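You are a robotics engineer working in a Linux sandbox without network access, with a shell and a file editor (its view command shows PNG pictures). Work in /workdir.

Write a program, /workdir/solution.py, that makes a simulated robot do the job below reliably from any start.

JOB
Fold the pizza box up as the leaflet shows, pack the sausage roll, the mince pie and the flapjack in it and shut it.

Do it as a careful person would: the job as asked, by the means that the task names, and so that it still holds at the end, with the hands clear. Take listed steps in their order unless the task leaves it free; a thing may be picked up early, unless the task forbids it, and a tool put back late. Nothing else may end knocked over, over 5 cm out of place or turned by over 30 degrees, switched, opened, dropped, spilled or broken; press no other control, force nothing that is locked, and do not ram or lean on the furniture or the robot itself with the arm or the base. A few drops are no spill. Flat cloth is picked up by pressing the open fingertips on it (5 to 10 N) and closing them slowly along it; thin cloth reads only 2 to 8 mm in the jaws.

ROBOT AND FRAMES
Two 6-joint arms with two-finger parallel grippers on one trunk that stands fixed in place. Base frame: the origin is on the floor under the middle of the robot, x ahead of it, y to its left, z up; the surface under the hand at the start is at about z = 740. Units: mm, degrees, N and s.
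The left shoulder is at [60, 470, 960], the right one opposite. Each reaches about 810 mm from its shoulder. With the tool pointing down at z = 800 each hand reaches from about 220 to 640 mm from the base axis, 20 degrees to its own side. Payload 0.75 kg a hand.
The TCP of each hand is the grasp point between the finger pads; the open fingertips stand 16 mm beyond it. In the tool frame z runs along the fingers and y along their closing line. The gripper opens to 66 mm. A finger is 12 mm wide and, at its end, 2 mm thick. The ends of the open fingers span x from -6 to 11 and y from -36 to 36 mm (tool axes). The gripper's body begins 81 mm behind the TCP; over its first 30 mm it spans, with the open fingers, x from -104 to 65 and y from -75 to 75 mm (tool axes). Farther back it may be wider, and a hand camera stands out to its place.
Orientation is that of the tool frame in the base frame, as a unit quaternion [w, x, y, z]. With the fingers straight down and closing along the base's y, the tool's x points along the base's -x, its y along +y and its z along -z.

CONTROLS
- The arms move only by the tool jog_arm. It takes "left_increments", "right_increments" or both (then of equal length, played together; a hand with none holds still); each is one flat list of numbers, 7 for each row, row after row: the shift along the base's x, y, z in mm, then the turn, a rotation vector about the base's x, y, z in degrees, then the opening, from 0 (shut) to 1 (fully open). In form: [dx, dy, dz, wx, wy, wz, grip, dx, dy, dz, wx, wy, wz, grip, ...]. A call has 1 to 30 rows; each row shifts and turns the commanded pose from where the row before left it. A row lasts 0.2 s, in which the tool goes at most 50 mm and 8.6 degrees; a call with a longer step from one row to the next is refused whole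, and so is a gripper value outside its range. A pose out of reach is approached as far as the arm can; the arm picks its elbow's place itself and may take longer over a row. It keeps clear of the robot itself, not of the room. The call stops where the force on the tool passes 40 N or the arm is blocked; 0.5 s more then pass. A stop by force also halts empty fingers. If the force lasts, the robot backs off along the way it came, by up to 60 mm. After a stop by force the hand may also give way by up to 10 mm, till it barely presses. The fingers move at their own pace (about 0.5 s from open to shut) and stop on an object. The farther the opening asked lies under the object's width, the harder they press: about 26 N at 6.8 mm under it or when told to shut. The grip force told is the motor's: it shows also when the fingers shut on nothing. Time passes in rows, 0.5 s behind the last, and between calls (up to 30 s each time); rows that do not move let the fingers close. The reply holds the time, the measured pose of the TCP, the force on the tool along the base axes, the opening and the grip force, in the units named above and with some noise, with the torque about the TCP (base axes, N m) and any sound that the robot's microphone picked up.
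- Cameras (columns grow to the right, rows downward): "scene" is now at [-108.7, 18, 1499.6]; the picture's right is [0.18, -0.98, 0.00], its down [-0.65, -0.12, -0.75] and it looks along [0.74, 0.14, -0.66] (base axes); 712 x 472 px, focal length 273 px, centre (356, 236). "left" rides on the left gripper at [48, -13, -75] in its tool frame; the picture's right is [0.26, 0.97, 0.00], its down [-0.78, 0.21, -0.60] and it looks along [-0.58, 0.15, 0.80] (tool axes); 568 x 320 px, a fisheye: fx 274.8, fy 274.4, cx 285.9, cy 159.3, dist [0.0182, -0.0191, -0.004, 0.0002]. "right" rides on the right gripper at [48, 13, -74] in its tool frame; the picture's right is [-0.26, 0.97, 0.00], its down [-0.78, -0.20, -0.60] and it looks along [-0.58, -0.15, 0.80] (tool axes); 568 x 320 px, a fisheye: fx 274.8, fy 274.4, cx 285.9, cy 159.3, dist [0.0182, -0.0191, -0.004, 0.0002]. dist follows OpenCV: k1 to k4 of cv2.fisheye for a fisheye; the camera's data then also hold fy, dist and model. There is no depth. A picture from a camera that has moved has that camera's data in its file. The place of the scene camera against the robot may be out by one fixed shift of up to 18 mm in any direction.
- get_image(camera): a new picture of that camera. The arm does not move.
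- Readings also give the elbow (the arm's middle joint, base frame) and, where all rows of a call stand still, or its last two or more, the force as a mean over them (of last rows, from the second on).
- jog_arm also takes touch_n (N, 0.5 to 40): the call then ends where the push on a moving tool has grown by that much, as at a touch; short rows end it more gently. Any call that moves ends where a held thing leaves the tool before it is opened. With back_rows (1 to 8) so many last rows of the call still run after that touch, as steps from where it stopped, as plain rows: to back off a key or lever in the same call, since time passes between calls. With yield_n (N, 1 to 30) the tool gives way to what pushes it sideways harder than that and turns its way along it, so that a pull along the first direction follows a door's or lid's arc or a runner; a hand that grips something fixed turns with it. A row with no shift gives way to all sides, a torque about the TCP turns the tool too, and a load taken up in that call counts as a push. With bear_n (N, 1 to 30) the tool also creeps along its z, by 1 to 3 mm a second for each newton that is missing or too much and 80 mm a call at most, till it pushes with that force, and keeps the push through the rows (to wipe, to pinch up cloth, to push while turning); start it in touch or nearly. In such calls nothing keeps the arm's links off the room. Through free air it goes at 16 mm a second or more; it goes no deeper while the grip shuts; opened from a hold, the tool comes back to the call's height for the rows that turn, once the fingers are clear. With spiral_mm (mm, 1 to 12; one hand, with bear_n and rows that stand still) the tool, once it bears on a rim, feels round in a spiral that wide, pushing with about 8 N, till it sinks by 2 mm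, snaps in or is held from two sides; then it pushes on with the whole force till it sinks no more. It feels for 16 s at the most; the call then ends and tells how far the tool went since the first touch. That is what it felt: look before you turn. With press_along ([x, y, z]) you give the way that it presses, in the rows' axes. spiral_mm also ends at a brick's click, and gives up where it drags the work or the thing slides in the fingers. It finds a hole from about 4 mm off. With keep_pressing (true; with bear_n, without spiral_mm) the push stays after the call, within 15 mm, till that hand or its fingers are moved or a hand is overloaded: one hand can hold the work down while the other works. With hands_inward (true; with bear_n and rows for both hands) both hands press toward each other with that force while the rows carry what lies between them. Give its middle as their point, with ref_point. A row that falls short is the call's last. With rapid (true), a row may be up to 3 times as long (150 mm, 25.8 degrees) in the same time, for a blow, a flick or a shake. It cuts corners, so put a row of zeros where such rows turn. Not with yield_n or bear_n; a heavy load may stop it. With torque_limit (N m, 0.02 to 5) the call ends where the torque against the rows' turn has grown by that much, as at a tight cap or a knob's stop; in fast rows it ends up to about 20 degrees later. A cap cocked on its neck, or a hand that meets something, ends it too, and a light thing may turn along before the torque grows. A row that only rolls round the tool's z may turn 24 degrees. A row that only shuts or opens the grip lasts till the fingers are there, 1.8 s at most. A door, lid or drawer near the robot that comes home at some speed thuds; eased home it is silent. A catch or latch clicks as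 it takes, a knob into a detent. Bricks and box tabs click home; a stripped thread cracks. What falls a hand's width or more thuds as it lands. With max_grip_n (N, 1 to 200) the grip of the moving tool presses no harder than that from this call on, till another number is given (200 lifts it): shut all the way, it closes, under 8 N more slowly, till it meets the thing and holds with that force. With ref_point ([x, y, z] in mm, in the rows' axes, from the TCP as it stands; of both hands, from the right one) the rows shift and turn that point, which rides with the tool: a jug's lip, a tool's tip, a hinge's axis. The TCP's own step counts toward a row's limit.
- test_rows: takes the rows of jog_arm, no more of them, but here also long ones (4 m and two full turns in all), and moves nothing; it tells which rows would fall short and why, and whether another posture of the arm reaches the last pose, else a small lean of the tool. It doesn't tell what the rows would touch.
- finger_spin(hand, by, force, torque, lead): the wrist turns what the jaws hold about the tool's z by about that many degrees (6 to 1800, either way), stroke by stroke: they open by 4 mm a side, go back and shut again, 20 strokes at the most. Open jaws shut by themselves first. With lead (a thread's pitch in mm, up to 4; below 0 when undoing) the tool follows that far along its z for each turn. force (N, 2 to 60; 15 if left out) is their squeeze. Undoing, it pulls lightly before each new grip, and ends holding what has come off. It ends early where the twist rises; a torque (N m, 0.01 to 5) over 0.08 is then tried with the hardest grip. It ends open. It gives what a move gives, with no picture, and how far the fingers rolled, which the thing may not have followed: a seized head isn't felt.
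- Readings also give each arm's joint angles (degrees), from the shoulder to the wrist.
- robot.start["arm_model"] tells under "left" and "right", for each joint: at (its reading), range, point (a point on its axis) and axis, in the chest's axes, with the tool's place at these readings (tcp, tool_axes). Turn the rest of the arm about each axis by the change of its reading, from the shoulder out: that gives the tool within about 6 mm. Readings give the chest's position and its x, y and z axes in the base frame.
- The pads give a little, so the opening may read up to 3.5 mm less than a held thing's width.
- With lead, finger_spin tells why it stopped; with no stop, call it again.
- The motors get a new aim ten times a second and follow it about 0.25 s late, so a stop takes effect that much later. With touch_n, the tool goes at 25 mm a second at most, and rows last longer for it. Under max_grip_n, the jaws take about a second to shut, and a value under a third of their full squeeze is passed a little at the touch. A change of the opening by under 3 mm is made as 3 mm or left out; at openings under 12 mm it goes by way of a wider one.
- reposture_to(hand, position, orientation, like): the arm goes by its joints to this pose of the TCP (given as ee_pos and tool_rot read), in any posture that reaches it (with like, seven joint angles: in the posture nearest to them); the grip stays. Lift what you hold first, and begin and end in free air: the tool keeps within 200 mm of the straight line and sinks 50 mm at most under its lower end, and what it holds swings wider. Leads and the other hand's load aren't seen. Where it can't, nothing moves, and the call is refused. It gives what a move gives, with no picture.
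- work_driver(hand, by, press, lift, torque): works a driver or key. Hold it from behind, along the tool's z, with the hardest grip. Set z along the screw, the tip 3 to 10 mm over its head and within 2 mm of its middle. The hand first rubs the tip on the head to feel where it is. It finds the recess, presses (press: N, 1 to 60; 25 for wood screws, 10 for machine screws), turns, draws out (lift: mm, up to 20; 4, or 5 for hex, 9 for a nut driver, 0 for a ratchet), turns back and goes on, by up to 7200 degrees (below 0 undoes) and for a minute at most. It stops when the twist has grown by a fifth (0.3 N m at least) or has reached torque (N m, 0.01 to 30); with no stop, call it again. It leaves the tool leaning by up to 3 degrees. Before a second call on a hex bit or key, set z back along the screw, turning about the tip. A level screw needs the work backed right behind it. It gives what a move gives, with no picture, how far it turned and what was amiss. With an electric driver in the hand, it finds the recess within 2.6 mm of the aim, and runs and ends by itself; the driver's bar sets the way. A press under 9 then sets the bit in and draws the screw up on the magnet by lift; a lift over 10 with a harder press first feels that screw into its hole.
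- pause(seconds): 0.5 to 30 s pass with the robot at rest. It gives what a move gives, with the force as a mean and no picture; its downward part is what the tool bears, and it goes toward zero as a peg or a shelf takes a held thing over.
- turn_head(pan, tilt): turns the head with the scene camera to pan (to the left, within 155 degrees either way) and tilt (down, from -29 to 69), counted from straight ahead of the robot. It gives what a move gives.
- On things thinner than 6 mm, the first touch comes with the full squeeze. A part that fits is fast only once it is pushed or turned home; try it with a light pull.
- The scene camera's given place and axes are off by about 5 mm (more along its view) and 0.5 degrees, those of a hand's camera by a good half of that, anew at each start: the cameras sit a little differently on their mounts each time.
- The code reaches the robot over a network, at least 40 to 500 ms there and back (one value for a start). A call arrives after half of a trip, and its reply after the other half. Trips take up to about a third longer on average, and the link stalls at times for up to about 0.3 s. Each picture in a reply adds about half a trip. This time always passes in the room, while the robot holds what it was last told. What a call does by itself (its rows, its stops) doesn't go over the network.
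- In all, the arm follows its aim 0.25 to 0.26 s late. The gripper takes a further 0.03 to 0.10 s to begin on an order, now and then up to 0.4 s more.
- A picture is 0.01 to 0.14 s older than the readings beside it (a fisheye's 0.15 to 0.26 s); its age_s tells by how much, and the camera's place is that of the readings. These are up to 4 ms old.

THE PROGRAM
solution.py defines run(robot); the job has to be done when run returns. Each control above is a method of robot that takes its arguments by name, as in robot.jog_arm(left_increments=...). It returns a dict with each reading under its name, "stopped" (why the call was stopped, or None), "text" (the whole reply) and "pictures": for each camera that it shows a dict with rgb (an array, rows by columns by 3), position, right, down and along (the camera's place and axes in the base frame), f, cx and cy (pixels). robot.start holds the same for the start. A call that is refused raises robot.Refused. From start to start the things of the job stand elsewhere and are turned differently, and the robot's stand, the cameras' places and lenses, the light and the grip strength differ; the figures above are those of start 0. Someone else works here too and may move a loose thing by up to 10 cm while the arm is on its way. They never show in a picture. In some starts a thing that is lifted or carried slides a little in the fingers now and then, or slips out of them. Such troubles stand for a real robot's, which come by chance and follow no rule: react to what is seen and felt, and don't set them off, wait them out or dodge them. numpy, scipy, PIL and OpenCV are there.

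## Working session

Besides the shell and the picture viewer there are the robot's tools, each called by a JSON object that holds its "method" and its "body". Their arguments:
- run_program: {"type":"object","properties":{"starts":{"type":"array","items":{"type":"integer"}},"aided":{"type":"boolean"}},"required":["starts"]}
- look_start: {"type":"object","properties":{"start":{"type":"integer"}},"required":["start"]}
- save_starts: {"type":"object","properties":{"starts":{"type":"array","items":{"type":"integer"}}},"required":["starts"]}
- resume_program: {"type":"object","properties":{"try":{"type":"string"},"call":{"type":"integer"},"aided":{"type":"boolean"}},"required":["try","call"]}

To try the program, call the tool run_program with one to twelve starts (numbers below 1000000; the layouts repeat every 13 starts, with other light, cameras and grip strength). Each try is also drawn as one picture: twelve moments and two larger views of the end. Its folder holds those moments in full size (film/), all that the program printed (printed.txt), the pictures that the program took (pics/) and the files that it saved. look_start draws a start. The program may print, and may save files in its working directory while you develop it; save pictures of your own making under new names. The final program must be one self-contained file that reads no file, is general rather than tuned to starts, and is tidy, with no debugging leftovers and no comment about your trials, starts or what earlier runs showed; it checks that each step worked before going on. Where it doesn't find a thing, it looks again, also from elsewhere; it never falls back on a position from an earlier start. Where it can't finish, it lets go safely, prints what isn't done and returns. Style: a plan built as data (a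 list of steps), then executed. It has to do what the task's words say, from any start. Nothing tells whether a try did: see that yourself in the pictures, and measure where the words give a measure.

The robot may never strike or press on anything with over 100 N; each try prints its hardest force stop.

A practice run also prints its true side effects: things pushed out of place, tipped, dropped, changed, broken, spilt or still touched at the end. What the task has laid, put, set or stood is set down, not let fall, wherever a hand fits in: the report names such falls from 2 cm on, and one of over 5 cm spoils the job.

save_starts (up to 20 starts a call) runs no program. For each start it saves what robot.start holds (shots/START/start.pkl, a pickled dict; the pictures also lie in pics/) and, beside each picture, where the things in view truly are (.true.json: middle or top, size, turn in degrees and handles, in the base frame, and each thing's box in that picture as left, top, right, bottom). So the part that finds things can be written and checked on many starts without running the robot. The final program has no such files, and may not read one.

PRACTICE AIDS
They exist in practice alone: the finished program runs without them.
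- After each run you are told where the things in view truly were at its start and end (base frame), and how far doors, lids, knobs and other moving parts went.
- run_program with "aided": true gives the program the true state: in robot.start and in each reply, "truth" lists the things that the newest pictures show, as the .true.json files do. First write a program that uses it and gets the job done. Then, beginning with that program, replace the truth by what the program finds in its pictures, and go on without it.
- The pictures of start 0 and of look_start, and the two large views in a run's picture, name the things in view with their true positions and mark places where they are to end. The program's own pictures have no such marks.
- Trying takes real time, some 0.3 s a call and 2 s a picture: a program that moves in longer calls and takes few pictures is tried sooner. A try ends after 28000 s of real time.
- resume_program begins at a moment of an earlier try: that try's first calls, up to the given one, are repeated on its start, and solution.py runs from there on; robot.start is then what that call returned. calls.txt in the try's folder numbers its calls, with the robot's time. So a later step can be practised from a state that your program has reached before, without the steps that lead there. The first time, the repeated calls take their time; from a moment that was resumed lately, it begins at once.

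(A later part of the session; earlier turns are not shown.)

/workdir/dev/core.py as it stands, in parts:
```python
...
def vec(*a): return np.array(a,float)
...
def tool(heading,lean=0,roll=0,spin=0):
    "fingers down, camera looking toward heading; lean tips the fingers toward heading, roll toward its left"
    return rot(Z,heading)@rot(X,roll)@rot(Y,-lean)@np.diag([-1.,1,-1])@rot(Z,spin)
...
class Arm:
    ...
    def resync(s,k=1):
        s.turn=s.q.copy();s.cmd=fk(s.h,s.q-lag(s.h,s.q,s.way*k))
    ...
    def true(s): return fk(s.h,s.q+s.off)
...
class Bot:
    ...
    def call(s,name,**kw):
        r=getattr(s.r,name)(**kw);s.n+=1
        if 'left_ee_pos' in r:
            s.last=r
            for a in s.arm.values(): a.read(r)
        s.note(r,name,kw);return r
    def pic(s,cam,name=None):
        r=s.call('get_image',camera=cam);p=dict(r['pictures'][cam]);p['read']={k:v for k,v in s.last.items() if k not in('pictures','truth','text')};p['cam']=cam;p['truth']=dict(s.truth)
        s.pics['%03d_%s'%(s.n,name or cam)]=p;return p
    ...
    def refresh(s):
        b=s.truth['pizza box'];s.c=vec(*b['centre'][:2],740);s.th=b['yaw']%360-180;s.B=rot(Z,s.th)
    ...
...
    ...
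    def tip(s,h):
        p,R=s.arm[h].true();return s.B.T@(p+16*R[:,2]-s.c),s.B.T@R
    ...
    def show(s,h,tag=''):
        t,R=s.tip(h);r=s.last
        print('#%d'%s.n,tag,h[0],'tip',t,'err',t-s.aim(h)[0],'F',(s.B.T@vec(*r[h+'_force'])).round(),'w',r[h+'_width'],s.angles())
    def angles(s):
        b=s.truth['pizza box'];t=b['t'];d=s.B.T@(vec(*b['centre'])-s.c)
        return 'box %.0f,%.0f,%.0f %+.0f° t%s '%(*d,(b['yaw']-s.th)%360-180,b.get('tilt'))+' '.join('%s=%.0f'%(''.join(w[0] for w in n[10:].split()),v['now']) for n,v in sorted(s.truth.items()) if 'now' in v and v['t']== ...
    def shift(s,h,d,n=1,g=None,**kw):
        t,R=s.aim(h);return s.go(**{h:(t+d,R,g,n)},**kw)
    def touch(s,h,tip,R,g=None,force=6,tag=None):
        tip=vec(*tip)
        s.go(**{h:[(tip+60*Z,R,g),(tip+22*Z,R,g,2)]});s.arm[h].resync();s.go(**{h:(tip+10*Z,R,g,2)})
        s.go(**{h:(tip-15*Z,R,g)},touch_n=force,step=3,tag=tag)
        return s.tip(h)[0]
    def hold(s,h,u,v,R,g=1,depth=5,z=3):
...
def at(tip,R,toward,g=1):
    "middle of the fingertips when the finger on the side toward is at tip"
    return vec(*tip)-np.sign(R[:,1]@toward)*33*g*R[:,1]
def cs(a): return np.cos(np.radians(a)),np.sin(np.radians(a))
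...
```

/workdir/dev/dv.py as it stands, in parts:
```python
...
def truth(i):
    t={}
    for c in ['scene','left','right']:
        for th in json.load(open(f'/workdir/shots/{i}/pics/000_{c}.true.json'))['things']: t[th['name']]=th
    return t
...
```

View /workdir/pics/m.png

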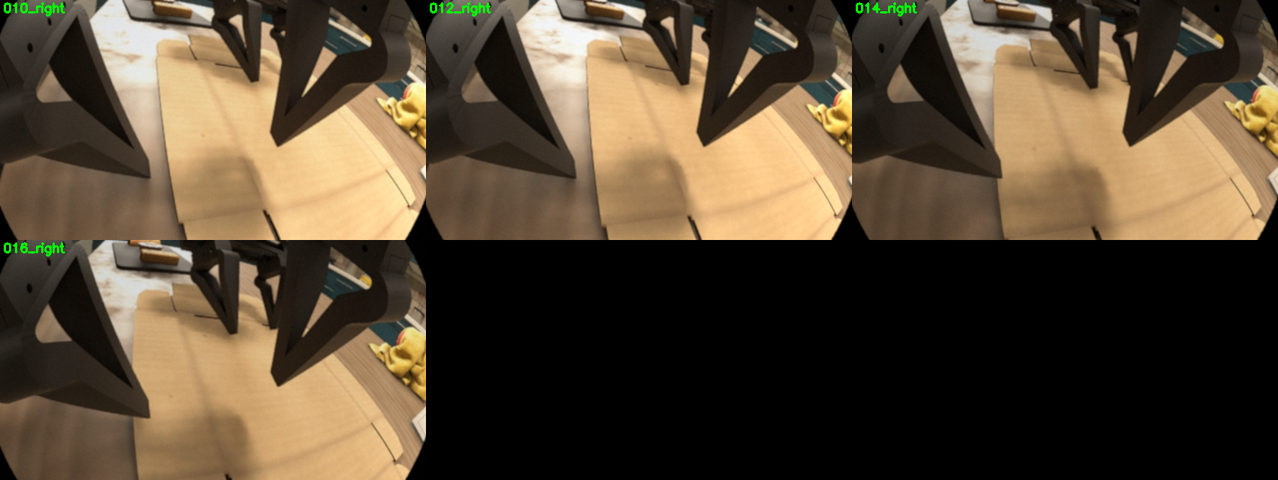

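```bash
cd /workdir; ls; ls dev runs; cat dev/core.py; cat dev/mk.sh; cat dev/mont.py
```

```text
dev
pics
runs
shots
solution.py
start0
dev:
cal1.py
cal4.pkl
core.py
core_old.py
dv.py
fit0.py
geo_truth.py
ident.py
ident2.py
lg.py
lib0.py
mk.sh
mont.py

runs:
002_start0
003_start0
004_start4
005_start4
006_start4
007_start4
008_start4
009_start4
010_start17
010_start4
010_start7
011_start4
012_start4
import numpy as np, pickle, cv2
from scipy.spatial.transform import Rotation as Rot
np.set_printoptions(precision=1,suppress=True,linewidth=170)
HANDS=('left','right')
X,Y,Z=np.eye(3)
SHOULDER={'left':np.array([60.,470,960]),'right':np.array([60.,-470,960])}
SIGN={'left':-1,'right':1}
QLO=np.array([-175,-104,2,-175,-105,-175.]);QHI=np.array([175,70,178,175,126,175.])
def vec(*a): return np.array(a,float)
def unit(a): a=np.asarray(a,float); return a/np.linalg.norm(a)
def rot(axis,deg): return Rot.from_rotvec(unit(axis)*np.radians(deg)).as_matrix()
def rotvec(R): return np.degrees(Rot.from_matrix(R).as_rotvec())
def from_rotvec(w): return Rot.from_rotvec(np.radians(w)).as_matrix()
def q2R(q): return Rot.from_quat([q[1],q[2],q[3],q[0]]).as_matrix()
def tool(heading,lean=0,roll=0,spin=0):
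    "fingers down, camera looking toward heading; lean tips the fingers toward heading, roll toward its left"
    return rot(Z,heading)@rot(X,roll)@rot(Y,-lean)@np.diag([-1.,1,-1])@rot(Z,spin)
def chain(h,q):
    s=SIGN[h];p=SHOULDER[h].copy();R=np.eye(3);P=[];A=[]
    for a,ax,off in zip(q,(s*Z,Y,Y,s*Z,Y,s*Z),((0,0,0),(59.55,0,300),(0,0,200),(0,0,100),(0,0,104.7),(0,0,95.05))):
        P.append(p);A.append(R@ax);R=R@rot(ax,a);p=p+R@np.array(off)
    return p,R,np.array(P),np.array(A)
def fk(h,q): return chain(h,q)[:2]
def jac(h,q):
    p,R,P,A=chain(h,q);return np.vstack([np.cross(A,p-P).T,A.T])
def ik(h,p,R,near=None):
    s=SIGN[h];w=p-199.75*R[:,2]-SHOULDER[h];a1=np.arctan2(w[1],w[0]);r=np.hypot(w[0],w[1]);D=np.hypot(r,w[2])
    L1=np.hypot(59.55,300);L2=300;off=np.arctan2(59.55,300)
    if D>L1+L2: return None
    e=np.arccos((D*D-L1*L1-L2*L2)/(2*L1*L2));q2=np.arctan2(r,w[2])-np.arctan2(L2*np.sin(e),L1+L2*np.cos(e))-off;q3=e+off
    M=(rot(Z,np.degrees(a1))@rot(Y,np.degrees(q2+q3))).T@R
    b=np.arccos(np.clip(M[2,2],-1,1));a=np.arctan2(M[1,2],M[0,2]);c=np.arctan2(M[2,1],-M[2,0])
    sols=[np.degrees([s*a1,q2,q3,s*a,b,s*c]),np.degrees([s*a1,q2,q3,s*(a+np.pi),-b,s*(c+np.pi)])]
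    sols=[(x+180)%360-180 for x in sols]
    if near is None: return sols[0]
    return min(sols,key=lambda x:np.abs(x-near).sum())
def joints(r,h): return np.delete(np.array(r[h+'_joint angles'],float),2)
def pose(r,h): return np.array(r[h+'_ee_pos'],float),q2R(r[h+'_tool_rot'])

import re
MASS=(0,.8,.4,.3,.2,.6)
def gravity(h,q):
    p,R,P,A=chain(h,q);mid=np.vstack([(P[:-1]+P[1:])/2,P[5]])
    return np.array([sum(A[j]@np.cross(mid[k]-P[j],-9.81e-3*MASS[k]*Z) for k in range(j,6)) for j in range(6)])
def lag(h,q,way):
    g=gravity(h,q);sag=vec(0,.17,.16,0,0,0)*g;fr=vec(.17,0,0,.17,.2,.15)+vec(0,.12,.12,0,0,0)*np.abs(g)
    return sag-way*fr
OFF={'left':vec(0.7,2.7,-3.8,-4,3.2,1.7),'right':vec(-1.9,0.6,-1.3,2.4,3.1,-0.7)}
class Arm:
    def __init__(s,h,r):
        s.h=h;s.off=OFF[h].copy();s.way=np.zeros(6);s.bias=np.zeros(6);s.grip=min(1,r[h+'_width']/65.9)
        s.read(r);s.aim=s.true();s.resync(0)
    def resync(s,k=1):
        s.turn=s.q.copy();s.cmd=fk(s.h,s.q-lag(s.h,s.q,s.way*k))
    def read(s,r):
        j=joints(r,s.h);q=ik(s.h,*pose(r,s.h),j);s.q=j if q is None else q
    def true(s): return fk(s.h,s.q+s.off)
    def command(s,p,R,steady=False):
        q=ik(s.h,p,R,s.turn+s.off)
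        if q is None: raise SystemExit('UNREACHABLE %s %s'%(s.h,p))
        q=q-s.off;d=q-s.turn;mv=np.abs(d)>.08
        s.turn[mv]=q[mv]
        if not steady: s.way[mv]=np.sign(d[mv])
        qc=q-lag(s.h,q,s.way)
        if (qc<QLO).any() or (qc>QHI).any(): print('  JOINT LIMIT',s.h,qc)
        return fk(s.h,qc)
class Bot:
    def __init__(s,robot):
        s.r=robot;s.last=robot.start;s.log=[];s.pics={};s.n=0;s.truth={}
        s.arm={h:Arm(h,s.last) for h in HANDS}
        s.note(s.last,'start',{});s.refresh()
    def note(s,r,name,kw):
        for t in r.get('truth',[]): s.truth[t['name']]=dict(t,t=r.get('t',s.last.get('t')))
        s.log.append(dict(name=name,kw=kw,r=r,cmd={h:a.cmd for h,a in s.arm.items()},aim={h:a.aim for h,a in s.arm.items()}))
    def call(s,name,**kw):
        r=getattr(s.r,name)(**kw);s.n+=1
        if 'left_ee_pos' in r:
            s.last=r
            for a in s.arm.values(): a.read(r)
        s.note(r,name,kw);return r
    def pic(s,cam,name=None):
        r=s.call('get_image',camera=cam);p=dict(r['pictures'][cam]);p['read']={k:v for k,v in s.last.items() if k not in('pictures','truth','text')};p['cam']=cam;p['truth']=dict(s.truth)
        s.pics['%03d_%s'%(s.n,name or cam)]=p;return p
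    def sync(s,h,tip,R):
        a=s.arm[h];a.aim=(vec(*tip)-16*R[:,2],R);a.cmd=a.command(*a.aim);q=Rot.from_matrix(a.cmd[1]).as_quat()
        s.call('reposture_to',hand=h,position=[float(x) for x in a.cmd[0]],orientation=[float(x) for x in (q[3],*q[:3])])
    def refresh(s):
        b=s.truth['pizza box'];s.c=vec(*b['centre'][:2],740);s.th=b['yaw']%360-180;s.B=rot(Z,s.th)
    def rows(s,h,path,step,astep):
        a=s.arm[h];p0,R0=a.aim;g0=a.grip;out=[]
        for wp in path:
            R=s.B@wp[1];p=s.c+s.B@vec(*wp[0])-16*R[:,2];g=wp[2] if len(wp)>2 and wp[2] is not None else g0
            w=rotvec(R@R0.T);d=p-p0
            n=max(wp[3] if len(wp)>3 else 1,int(np.ceil(max(np.linalg.norm(d)/step,np.linalg.norm(w)/astep))))
            for k in range(1,n+1): out.append((p0+d*k/n,from_rotvec(w*k/n)@R0,g0+(g-g0)*k/n))
            p0,R0,g0=p,R,g
        return out
    def go(s,left=None,right=None,step=33,astep=6,tag=None,steady=False,**kw):
        paths={h:s.rows(h,p if isinstance(p,list) else [p],step,astep) for h,p in (('left',left),('right',right)) if p is not None}
        n=max(map(len,paths.values()));stopped=None
        for h in paths: paths[h]+=[paths[h][-1]]*(n-len(paths[h]))
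        for i in range(0,n,30):
            args={};cmds={}
            for h,path in paths.items():
                a=s.arm[h];flat=[];cmds[h]=[a.cmd]
                for p,R,g in path[i:i+30]:
                    c=a.command(p,R,steady or 'touch_n' in kw);flat+=[*(c[0]-a.cmd[0]),*rotvec(c[1]@a.cmd[1].T),min(1,max(0,g))];a.cmd=c;a.aim=(p,R);a.grip=g;cmds[h].append(c)
                args[h+'_increments']=[float(x) for x in flat]
            r=s.call('jog_arm',**args,**kw);stopped=r['stopped']
            extra=[l for l in r['text'].split('\n') if not l.startswith(('t:','left_','right_','chest','head pan','left joints allow','right joints allow','stops so far')) and l.strip()]
            if extra and 'as much as was asked' not in extra[0]: print('  #%d'%s.n,' / '.join(extra)[:300])
            if stopped or 'bear_n' in kw or 'yield_n' in kw or any('short' in e for e in extra):
                for h in paths:
                    a=s.arm[h];a.aim=a.true();a.resync(0 if stopped else 1)
                    if stopped and "row's line" in stopped:
                        k=int(re.search(r'row (\d+)',stopped).group(1));c0,c1=cmds[h][k-1],cmds[h][k];d=unit(c1[0]-c0[0]+1e-9)
                        a.cmd=(c0[0]+d*((a.cmd[0]-c0[0])@d),c1[1]);a.grip=paths[h][i+k-1][2];a.aim=(a.aim[0],paths[h][i+k-1][1])
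                break
        if tag is not None:
            for h in paths: s.show(h,tag)
        return stopped
    def tip(s,h):
        p,R=s.arm[h].true();return s.B.T@(p+16*R[:,2]-s.c),s.B.T@R
    def aim(s,h):
        p,R=s.arm[h].aim;return s.B.T@(p+16*R[:,2]-s.c),s.B.T@R
    def settle(s,h,tol=1.,tries=3):
        a=s.arm[h]
        for _ in range(tries):
            if np.linalg.norm(s.tip(h)[0]-s.aim(h)[0])<tol: break
            a.resync();s.go(**{h:s.aim(h)})
    def show(s,h,tag=''):
        t,R=s.tip(h);r=s.last
        print('#%d'%s.n,tag,h[0],'tip',t,'err',t-s.aim(h)[0],'F',(s.B.T@vec(*r[h+'_force'])).round(),'w',r[h+'_width'],s.angles())
    def angles(s):
        b=s.truth['pizza box'];t=b['t'];d=s.B.T@(vec(*b['centre'])-s.c)
        return 'box %.0f,%.0f,%.0f %+.0f° t%s '%(*d,(b['yaw']-s.th)%360-180,b.get('tilt'))+' '.join('%s=%.0f'%(''.join(w[0] for w in n[10:].split()),v['now']) for n,v in sorted(s.truth.items()) if 'now' in v and v['t']==t and abs(v['now'])>=1)
    def shift(s,h,d,n=1,g=None,**kw):
        t,R=s.aim(h);return s.go(**{h:(t+d,R,g,n)},**kw)
    def touch(s,h,tip,R,g=None,force=6,tag=None):
        tip=vec(*tip)
        s.go(**{h:[(tip+60*Z,R,g),(tip+22*Z,R,g,2)]});s.arm[h].resync();s.go(**{h:(tip+10*Z,R,g,2)})
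        s.go(**{h:(tip-15*Z,R,g)},touch_n=force,step=3,tag=tag)
        return s.tip(h)[0]
    def hold(s,h,u,v,R,g=1,depth=5,z=3):
        s.touch(h,(u,v,z+6*np.hypot(*R[:2,2])),R,g);s.shift(h,-depth*Z,2,tag='hold',steady=True)
    def save(s):
        for e in s.log: e['r']={k:v for k,v in e['r'].items() if k!='pictures'}
        pickle.dump(dict(log=s.log,pics=s.pics),open('out.pkl','wb'))
def at(tip,R,toward,g=1):
    "middle of the fingertips when the finger on the side toward is at tip"
    return vec(*tip)-np.sign(R[:,1]@toward)*33*g*R[:,1]
def cs(a): return np.cos(np.radians(a)),np.sin(np.radians(a))
def run(robot):
    b=Bot(robot)
    try: exp(b)
    except SystemExit as e: print('EXIT',e)
    finally: b.save()
#!/bin/bash
cat /workdir/dev/core.py - > /workdir/solution.py
import sys,pickle,glob,numpy as np,cv2
from PIL import Image
run=sorted(glob.glob('/workdir/runs/*'))[-1] if len(sys.argv)<2 or sys.argv[1]=='-' else glob.glob('/workdir/runs/%s*'%sys.argv[1])[0]
o=pickle.load(open(run+'/out.pkl','rb'));ims=[]
sel=sys.argv[2].split(',') if len(sys.argv)>2 else None
sys.path.insert(0,'/workdir/dev');from dv import project
for k,p in o['pics'].items():
    if sel and not any(s in k for s in sel): continue
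    im=p['rgb']
    if p['cam']=='scene':
        c=np.array(p['truth']['pizza box']['centre'])+[0,-40,30] if 'pizza box' in p.get('truth',{}) else np.array([400,-60,770.])
        u,v=project(p,c);w=p['f']*.34;M=np.array([[w/284,0,u-w],[0,w/284,v-w*160/284]])
        im=cv2.warpAffine(im,M,(568,320),flags=cv2.INTER_CUBIC|cv2.WARP_INVERSE_MAP)
    else: im=im[::-1,::-1].copy()
    cv2.putText(im,k,(4,16),0,.55,(0,255,0),2);ims.append(im)
while len(ims)%3: ims.append(0*ims[0])
m=Image.fromarray(np.vstack([np.hstack(ims[i:i+3]) for i in range(0,len(ims),3)]))
s=float(sys.argv[3]) if len(sys.argv)>3 else .75
m.resize((int(m.width*s),int(m.height*s)),Image.LANCZOS).save('/workdir/pics/m.png');print(run,len(ims))
```

```bash
cd /workdir; cat dev/cal1.py dev/fit0.py dev/dv.py dev/lg.py; sed -n '/def exp/,$p' solution.py
```

```text
import sys;sys.path.insert(0,'/workdir/dev')
from dv import *
from core import *
import fit0
from scipy.optimize import least_squares
np.set_printoptions(precision=2,suppress=True,linewidth=170)
POLY=[[(0,181.6),(24,181.6)],[(29,184.6),(60,184.6)],[(65,181.6),(75.6,181.6),(78.7,139)],[(85,142.1),(114,142.1),(124.3,122.2),(124.3,86)],[(126.4,82),(126.4,-82)],[(124.7,-86),(124.7,-115.4),(114.6,-135.9),(85,-135.9)],
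 [(82,-139),(92.1,-144.6),(104,-158.9),(114.2,-178.4),(114.2,-274.2),(82,-287.3)],[(71.5,-298),(60.5,-332.3),(0,-332.3)]]
P,N,I=fit0.samples(POLY)
pics,cur=pickle.load(open('dev/cal4.pkl','rb'));c,y=boxpose(truth(4));c=vec(c[0],c[1],740)
Rb=Rot.from_euler('z',y).as_matrix()
def grav(h,q):
    p,R,Pj,A=chain(h,q);m=[0,.8,.4,.3,.2,.6];cm=[Pj[0],(Pj[1]+Pj[2])/2,(Pj[2]+Pj[3])/2,(Pj[3]+Pj[4])/2,(Pj[4]+Pj[5])/2,Pj[5]]
    return np.array([sum(A[j]@np.cross(cm[k]-Pj[j],vec(0,0,-9.81*m[k])) for k in range(j,6)) for j in range(6)])/1000
D={h:[] for h in HANDS};prev={}
for k,(p,q) in enumerate(zip(pics,cur)):
    h=p['cam'];qq=joints(p['read'],h);dr=np.sign(qq-prev.get(h,qq));prev[h]=qq
    if k in (2,12): continue
    x,m,n,ok,r=fit0.track(q,P,N,(3,3));good=np.where(ok)[0][np.abs(r)<1]
    pe,Re=pose(p['read'],h);qq=ik(h,pe,Re,qq)
    cp=Re.T@(Rb@p['position']+c-pe);cR=Re.T@Rb@np.c_[p['right'],p['down'],p['along']]
    D[h].append(dict(p=p,q=qq,dr=dr,g=grav(h,qq),cp=cp,cR=cR,P=P[good]@Rb.T+c,m=m[good],n=n[good],F=np.array(p['read'][h+'_force'])))
def cam(h,d,z,e=0):
    pt,Rt=fk(h,d['q']+z[:6]+z[12:18]*d['g']+z[18:24]*d['dr']+e);C=Rt@from_rotvec(z[9:12])@d['cR']
    return dict(d['p'],position=pt+Rt@(d['cp']+z[6:9])+z[24:27],right=C[:,0],down=C[:,1],along=C[:,2])
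for h in HANDS:
  for name,sg,sb in (('off',1e-4,1e-4),('sag',.5,1e-4),('sag+bl',.5,.5)):
    sig=np.r_[[5]*6,[2]*3,[.3]*3,[sg]*6,[sb]*6,[.5]*3]
    def res(d,z,e=0): return ((project(cam(h,d,z,e),d['P'])-d['m'])*d['n']).sum(1)
    f=lambda z:np.concatenate([res(d,z*sig)/np.sqrt(len(d['P']))*4 for d in D[h]]+[z])
    z=least_squares(f,np.zeros(27)).x*sig
    print(h,name,'rms px',np.array([np.sqrt(np.mean(res(d,z)**2)) for d in D[h]]));print('   ',z[:6],z[6:12],z[12:18],z[18:24])
    if name!='off':
      for d in D[h]:
        e=least_squares(lambda e:np.r_[res(d,z,e)/np.sqrt(len(d['P']))*30,e/.3],np.zeros(6)).x
        if name=='sag':print('      e',e,'dTCP',jac(h,d['q'])[:3]@np.radians(e),np.sqrt(np.mean(res(d,z,e)**2)).round(2),d['dr'])
import sys;sys.path.insert(0,'/workdir/dev')
from dv import *
import core
from scipy.optimize import least_squares
from scipy.ndimage import map_coordinates,gaussian_filter,minimum_filter
# half outline polylines (u>=0), walking from the front to the back
POLY=[[(0,182),(24,182)],[(28,185),(61,185)],[(65,182),(77,182),(80,139)],[(85,140),(114,140),(125,120),(125,86)],[(127,82),(127,-82)],[(125,-86),(125,-115),(114,-134),(85,-134)],
 [(80,-137),(92,-146),(103,-159),(113,-178),(113,-276),(80,-290)],[(75,-297),(61,-331),(0,-331)]]
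def samples(poly,gap=4):
    P=[];N=[];I=[];k=0
    for pl in poly:
        for j in range(len(pl)-1):
            a,b=np.array(pl[j],float),np.array(pl[j+1],float);L=np.linalg.norm(b-a);n=max(2,int(L/gap));d=(b-a)/L
            for t in (np.arange(n)+.5)/n:
                if min(t,1-t)*L<1.5: continue
                for s in (1,-1):
                    P.append([s*(a+t*(b-a))[0],(a+t*(b-a))[1],3]);N.append([-s*d[1],d[0],0]);I.append((k+j,t,s))
        k+=len(pl)
    return np.array(P),np.array(N),I
def moved(p,x):
    R=Rot.from_rotvec(x[3:]/100).as_matrix();q=dict(p);q['position']=p['position']+x[:3]
    for k in ('right','down','along'): q[k]=R@p[k]
    return q
def find(p,P,N,rng):
    g=gaussian_filter(p['rgb'].astype(float)@[.2,.8,0],.7);dark=minimum_filter(g,5)<70
    a=project(p,P);T=np.cross(N,[0,0,1]);t=project(p,P+T)-a;t/=np.linalg.norm(t,axis=1)[:,None];n=np.c_[t[:,1],-t[:,0]];n*=np.sign(((project(p,P+N)-a)*n).sum(1))[:,None]
    s=np.arange(-rng-2,rng+2.1,.5);Q=a[:,None]+s[None,:,None]*n[:,None]
    v=map_coordinates(np.log(g+5),[Q[...,1],Q[...,0]],order=1,cval=np.nan);dk=map_coordinates(dark*1.,[Q[...,1],Q[...,0]],order=1,cval=1)>0
    d=v[:,:-4]-v[:,4:];d[dk[:,:-4]|dk[:,4:]]=0;d=np.nan_to_num(d);i=d[:,1:-1].argmax(1)+1;r=np.arange(len(i))
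    c=d[r,i];l=d[r,i-1];h=d[r,i+1];off=s[2:-2][i]+.25*np.clip((l-h)/(l-2*c+h-1e-9),-1,1)
    ok=(c>.07)&(l>0)&(h>0)&(c>=l)&(c>=h)
    return a+off[:,None]*n,n,ok
def track(p,P,N,rngs=(25,15,8,4,3)):
    x=np.zeros(6)
    for rng in rngs:
        m,n,ok=find(moved(p,x),P,N,rng)
        f=lambda x:np.r_[((project(moved(p,x),P[ok])-m[ok])*n[ok]).sum(1),x*.05]
        x=least_squares(f,x,loss='cauchy',f_scale=max(.5,rng/6)).x
    r=f(x)[:-6]
    return x,m,n,ok,r
def inbox(p,c,y):
    R=Rot.from_euler('z',-y).as_matrix();q=dict(p);q['position']=R@(p['position']-[c[0],c[1],740])
    for k in ('right','down','along'): q[k]=R@p[k]
    return q
if __name__=='__main__':
    o=pickle.load(open('runs/004_start4/out.pkl','rb'));c,y=boxpose(truth(4));print(c,np.degrees(y))
    pics=[inbox(p,c,y) for p in o['pics'].values()]
    V=np.array([v for pl in POLY for v in pl],float);V0=V.copy()
    def polys(V):
        out=[];k=0
        for pl in POLY: out.append(V[k:k+len(pl)]);k+=len(pl)
        return out
    cur=list(pics)
    for it in range(3):
        P,N,I=samples(polys(V));obs=[]
        for k,p in enumerate(cur):
            x,m,n,ok,r=track(p,P,N,(25,15,8,4,3) if it==0 else (5,3));cur[k]=moved(p,x);obs.append((m,n,ok))
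        i0=np.array([i[0] for i in I]);t=np.array([i[1] for i in I])[:,None];s=np.array([i[2] for i in I])
        def f(z):
            W=z[:V.size].reshape(-1,2);Pp=W[i0]*(1-t)+W[i0+1]*t;Pp=np.c_[Pp[:,0]*s,Pp[:,1],0*s+3]
            res=[((project(moved(p,z[V.size+6*k:V.size+6*k+6]),Pp[ok])-m[ok])*n[ok]).sum(1) for k,(p,(m,n,ok)) in enumerate(zip(cur,obs))]
            return np.concatenate(res+[(W-V0).ravel()*.3,z[V.size:]*.02])
        z=least_squares(f,np.r_[V.ravel(),np.zeros(6*len(cur))],loss='soft_l1',f_scale=.5,max_nfev=12).x
        V=z[:V.size].reshape(-1,2);cur=[moved(p,z[V.size+6*k:V.size+6*k+6]) for k,p in enumerate(cur)]
        print('rms',np.median(np.abs(f(z))))
    for pl in polys(V): print(pl.round(1).tolist())
    acc=0;w=0
    for p,q in zip(pics,cur):
        Rp=np.c_[p['right'],p['down'],p['along']];Rq=np.c_[q['right'],q['down'],q['along']];dR=Rq@Rp.T
        pe,Re=core.pose(p['read'],p['cam']);pe=pe-[c[0],c[1],740]
        print(p['cam'][0],core.joints(p['read'],p['cam']).round(),'dTCP',q['position']+dR@(pe-p['position'])-pe,'drot tool',Re.T@core.rotvec(dR))
        im=rectify(q,[0,0],0,s=3,z=3).astype(float);g=cv2.erode(im[...,1],np.ones((15,15)))>75
        ww=g*np.exp(-((np.mgrid[150:-150:-1/3,200:-350:-1/3]-q['position'][:2,None,None])**2).sum(0)/150**2)/q['position'][2]**3
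        acc=acc+im*ww[...,None];w=w+ww[...,None]
    im=(acc/(w+1e-30)).astype(np.uint8).copy()
    for u in range(-150,151,10): cv2.line(im,(0,(150-u)*3),(8 if u%50 else 20,(150-u)*3),(0,0,255))
    for v in range(-350,201,10): cv2.line(im,((200-v)*3,0),((200-v)*3,8 if v%50 else 20),(0,0,255))
    Image.fromarray(im).save('pics/mosaic.png');pickle.dump((pics,cur),open('dev/cal4.pkl','wb'))
import json,pickle,numpy as np,cv2
from PIL import Image
from scipy.spatial.transform import Rotation as Rot
np.set_printoptions(precision=2,suppress=True,linewidth=160)
def project(p,X):
    d=X-p['position']; x=d@p['right'];y=d@p['down'];z=d@p['along']
    if p.get('model')=='fisheye':
        r=np.hypot(x,y)+1e-9; th=np.arctan2(r,z);k=p['dist'];t2=th*th
        s=th*(1+t2*(k[0]+t2*(k[1]+t2*(k[2]+t2*k[3]))))/r
        return np.stack([p['cx']+p['f']*x*s,p['cy']+p['fy']*y*s],-1)
    return np.stack([p['cx']+p['f']*x/z,p['cy']+p['f']*y/z],-1)
def truth(i):
    t={}
    for c in ['scene','left','right']:
        for th in json.load(open(f'/workdir/shots/{i}/pics/000_{c}.true.json'))['things']: t[th['name']]=th
    return t
def boxpose(t):
    b=t['pizza box']; c=np.array(b['centre']);y=np.radians(b['yaw']-180);num=0;den=0
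    for n,th in t.items():
        if 'pivot' in th and 'ear' not in n and 'wing' not in n:
            d=(np.array(th['pivot'])-c)[:2]; a=np.arctan2(d[1],d[0])-y; a=(a+np.pi/4)%(np.pi/2)-np.pi/4
            num+=a*(d@d);den+=d@d
    return c,y+num/den
def rectify(p,c,y,ur=(-150,150),vr=(-350,200),s=2,z=743):
    v,u=np.meshgrid(np.arange(vr[1],vr[0],-1/s),np.arange(ur[1],ur[0],-1/s))
    X=np.stack([c[0]+u*np.cos(y)-v*np.sin(y),c[1]+u*np.sin(y)+v*np.cos(y),0*u+z],-1)
    q=project(p,X).astype(np.float32)
    return cv2.remap(p['rgb'],q[...,0],q[...,1],cv2.INTER_CUBIC)
import sys,glob;sys.path.insert(0,'/workdir/dev')
from core import *
np.set_printoptions(precision=2,suppress=True,linewidth=190)
run=sorted(glob.glob('/workdir/runs/*'))[-1] if sys.argv[1]=='-' else glob.glob('/workdir/runs/%s*'%sys.argv[1])[0]
o=pickle.load(open(run+'/out.pkl','rb'))
for i,e in enumerate(o['log']):
    if not int(sys.argv[2])<=i<=int(sys.argv[3]): continue
    for h in HANDS:
        if h+'_increments' in e['kw'] or e['kw'].get('hand')==h:
            r=e['r'];qq=joints(r,h);qc=ik(h,*e['cmd'][h],qq);qr=ik(h,*pose(r,h),qq)
            F=np.array(r[h+'_force']);T=np.array(r[h+'_ft_torque']);J=jac(h,qq)
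            print(i,h[0],qq.round(),'e',qr-qc,'p',pose(r,h)[0],'dp',(pose(r,h)[0]-e['cmd'][h][0]).round(1),'F',F,'tau',(J[:3].T@F/1000+J[3:].T@T).round(1),(r['stopped'] or '')[:18])
def exp(b):
    b.go(right=((-60,-200,160),tool(80,10)),left=((0,160,160),tool(-80,30)))
    b.hold('left',0,40,tool(-75,40))
    b.shift('left',(35,0,0),5,tag='drag',steady=True);b.refresh()
    R=tool(90,10,-20);v=-45;h='right'
    W=lambda u,z,n=1:(at((u,v,z),R,-X),R,1,n)
    t=b.touch(h,W(-132,2)[0],R,1,tag='touch');z0=t[2]-W(0,0)[0][2];print('z0',z0)
    b.pic('right')
    b.go(right=[W(-132,z0),W(-120,z0,5)],tag='push',steady=True);b.pic('right')
    def arc(a,r): return W(-81.5-r*cs(a)[0],z0+r*cs(a)[1])
    b.go(right=[arc(a,38) for a in (0,4,8,12,16)],tag=16);b.pic('right')
    b.go(right=[arc(a,36) for a in (20,25,30)],tag=30);b.pic('right')
    if b.truth['pizza box right side']['now']<5: return
    for top in (45,60,90,120,150):
        b.go(right=[arc(a,35) for a in np.arange(20,top+1,5)],tag=top);b.pic('right')
        b.go(right=[arc(a,35) for a in np.arange(top,0,-10)]);print(b.angles())
    b.call('pause',seconds=20);print(b.angles())
```

View /workdir/start0/pics/000_scene.png

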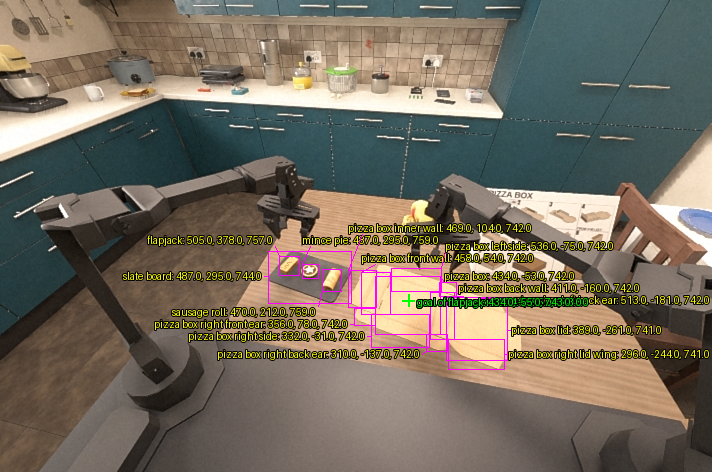

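```bash
cd /workdir; ls pics runs/012_start4 runs/012_start4/film; python dev/mont.py 012 "" 1; cat runs/012_start4/printed.txt; python - <<'E'
import json
t=json.load(open('shots/4/pics/000_scene.true.json'))
for x in t['things']: print(x)
E
```

```text
pics:
all_scene.png
blank2.png
leaf.png
leaf2.png
m.png
mosaic.png
rect.png

runs/012_start4:
calls.txt
film
film.png
out.pkl
pics
printed.txt
solution.py

runs/012_start4/film:
00_0s.png
01_0s.png
02_6s.png
03_6s.png
04_11s.png
05_11s.png
06_16s.png
07_16s.png
08_21s.png
09_21s.png
10_21s.png
11_21s.png
/workdir/runs/012_start4 6
#5 hold l tip [ 5.  36.5  5.7] err [ 2.8 -2.9  4.8] F [-6.  7. 12.] w 66.0 box 4,-4,1 +0° t0 
#6 drag l tip [31.6 30.6  5. ] err [-5.7 -8.8  4.1] F [-9.  6. 10.] w 66.0 box 26,-13,1 -3° t0 
#9 touch r tip [-99.4 -44.9  13.4] err [0. 0. 0.] F [-0. -1.  2.] w 65.7 box 1,0,1 +0° t0 
z0 2.160082211184962
#11 push r tip [-98.6 -43.2  13.9] err [-9.6  1.8  0.4] F [-16. -20.  25.] w 66.0 box 1,0,2 +0° t0 
#13 16 r tip [-86.3 -42.8  21.3] err [ 0.7  2.2 -2.6] F [ 0.  1. -7.] w 66.0 box 2,0,2 +1° t0 
#15 30 r tip [-80.  -42.7  28.7] err [ 1.6  2.3 -2.8] F [ 1. -0. -6.] w 66.0 box 2,0,2 +1° t0 
{'name': 'pizza box', 'centre': [397.0, -62.0, 742.0], 'size': [163.0, 173.0, 3.0], 'yaw': 180.0, 'tilt': 0, 'foot_top_z': [740.0, 743.0], 'box': [380, 240, 450, 301]}
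{'name': 'sausage roll', 'centre': [317.0, 378.0, 759.0], 'size': [80.0, 38.0, 22.0], 'yaw': -167.0, 'tilt': 0, 'foot_top_z': [748.0, 770.0], 'box': [239, 251, 258, 280]}
{'name': 'pizza box inside', 'top': [397.0, -63.0, 743.0], 'size': [136.0, 136.0], 'yaw': 180.0}
{'name': 'mince pie', 'centre': [330.0, 294.0, 759.0], 'size': [55.0, 55.0, 22.0], 'yaw': -171.0, 'tilt': 0, 'foot_top_z': [748.0, 770.0], 'box': [269, 255, 291, 275]}
{'name': 'flapjack', 'centre': [343.0, 210.0, 757.0], 'size': [70.0, 36.0, 19.0], 'yaw': -176.0, 'tilt': 0, 'foot_top_z': [748.0, 767.0], 'box': [303, 254, 322, 280]}
{'name': 'pizza box right front ear', 'centre': [294.0, 51.0, 742.0], 'handles': [[298.0, 73.0, 742.0]], 'moves': 'turns', 'axis': [1.0, -0.01, 0.0], 'pivot': [293.0, 22.0, 742.0], 'now': 0.0, 'shut_open': [90.0, 0.0], 'box': [357, 287, 381, 305]}
{'name': 'pizza box right side', 'centre': [293.0, -61.0, 742.0], 'moves': 'turns', 'axis': [0.01, 1.0, 0.0], 'pivot': [316.0, -61.0, 742.0], 'now': -0.0, 'shut_open': [90.0, 0.0], 'box': [379, 289, 448, 317]}
{'name': 'pizza box front wall', 'centre': [398.0, 48.0, 742.0], 'moves': 'turns', 'axis': [1.0, -0.01, 0.0], 'pivot': [398.0, 25.0, 742.0], 'now': -0.0, 'shut_open': [90.0, 0.0], 'box': [362, 238, 388, 290]}
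{'name': 'pizza box wall top', 'centre': [398.0, 74.0, 742.0], 'moves': 'turns', 'axis': [1.0, -0.01, 0.0], 'pivot': [398.0, 70.0, 742.0], 'now': 0.0, 'shut_open': [90.0, 0.0], 'box': [361, 238, 372, 286]}
{'name': 'pizza box inner wall', 'centre': [398.0, 99.0, 742.0], 'handles': [[398.0, 113.0, 742.0]], 'moves': 'turns', 'axis': [1.0, -0.01, 0.0], 'pivot': [398.0, 77.0, 742.0], 'now': 0.0, 'shut_open': [90.0, 0.0], 'box': [344, 237, 370, 285]}
{'name': 'slate board', 'centre': [330.0, 294.0, 744.0], 'size': [160.0, 260.0, 8.0], 'yaw': -171.0, 'tilt': 0, 'foot_top_z': [740.0, 748.0], 'box': [226, 244, 332, 297]}
{'name': 'pizza box right back ear', 'centre': [293.0, -170.0, 742.0], 'handles': [[297.0, -189.0, 742.0]], 'moves': 'turns', 'axis': [-1.0, 0.01, 0.0], 'pivot': [292.0, -144.0, 742.0], 'now': -0.0, 'shut_open': [90.0, 0.0], 'box': [448, 301, 470, 318]}
{'name': 'pizza box back wall', 'centre': [397.0, -171.0, 742.0], 'moves': 'turns', 'axis': [-1.0, 0.01, 0.0], 'pivot': [397.0, -148.0, 742.0], 'now': -0.0, 'shut_open': [90.0, 0.0], 'box': [449, 249, 468, 304]}
{'name': 'pizza box left front ear', 'centre': [502.0, 49.0, 742.0], 'handles': [[493.0, 72.0, 742.0]], 'moves': 'turns', 'axis': [1.0, -0.01, 0.0], 'pivot': [503.0, 21.0, 742.0], 'now': 0.0, 'shut_open': [90.0, 0.0], 'box': [369, 227, 391, 240]}
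{'name': 'pizza box left side', 'centre': [501.0, -62.0, 742.0], 'moves': 'turns', 'axis': [-0.01, -1.0, 0.0], 'pivot': [479.0, -62.0, 742.0], 'now': -0.0, 'shut_open': [90.0, 0.0], 'box': [389, 229, 449, 249]}
{'name': 'pizza box left back ear', 'centre': [501.0, -171.0, 742.0], 'handles': [[491.0, -190.0, 742.0]], 'moves': 'turns', 'axis': [-1.0, 0.01, 0.0], 'pivot': [502.0, -146.0, 742.0], 'now': -0.0, 'shut_open': [90.0, 0.0], 'box': [448, 237, 467, 251]}
```

View /workdir/pics/m.png

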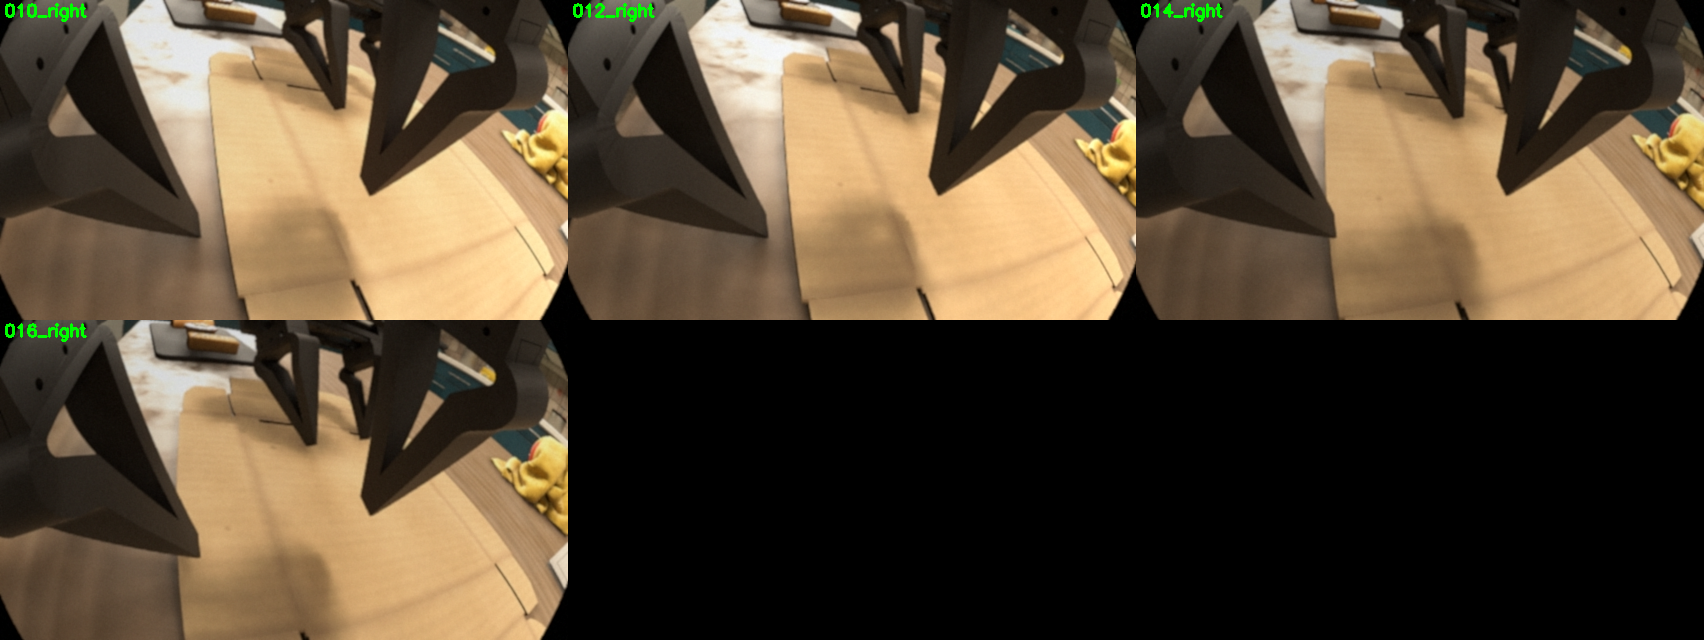

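```bash
cd /workdir; dev/mk.sh <<'E'
def exp(b):
    b.go(right=((-60,-200,160),tool(80,10)),left=((0,160,160),tool(-80,30)))
    b.hold('left',0,40,tool(-75,40))
    b.shift('left',(45,0,0),5,tag='drag',steady=True);b.refresh()
    R=tool(90,10,-12);v=-45;h='right'
    W=lambda u,z,n=1:(at((u,v,z),R,-X),R,1,n)
    t=b.touch(h,W(-132,2)[0],R,1,tag='touch');z0=t[2]-W(0,0)[0][2];print('z0',z0)
    b.pic('right')
    b.arm['left'].resync()
    b.shift('left',(-10,0,-2),3,tag='drag',steady=True);b.show('right')
    b.shift('left',(-10,0,0),3,tag='drag',steady=True);b.show('right');b.pic('right')
    c=b.B.T@(vec(*b.truth['pizza box']['centre'])-b.c);b.refresh()
    u0=b.tip(h)[0][0]-W(0,0)[0][0];print('u0',u0)
    def arc(a,r): return W(u0+45-r*cs(a)[0],z0+r*cs(a)[1])
    b.go(right=[arc(0,42),arc(3,40),arc(8,39),arc(12,39),arc(16,39)],tag=16);b.pic('right')
    b.go(right=[arc(a,38) for a in (20,25,30)],tag=30);b.pic('right')
    if b.truth['pizza box right side']['now']<5: return
    for top in (45,60,90,120,150):
        b.go(right=[arc(a,36) for a in np.arange(30,top+1,5)],tag=top);b.pic('right')
        b.go(right=[arc(a,36) for a in np.arange(top,0,-10)]);print(b.angles())
    b.call('pause',seconds=20);print(b.angles())
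E
```

```text
(no output)
```

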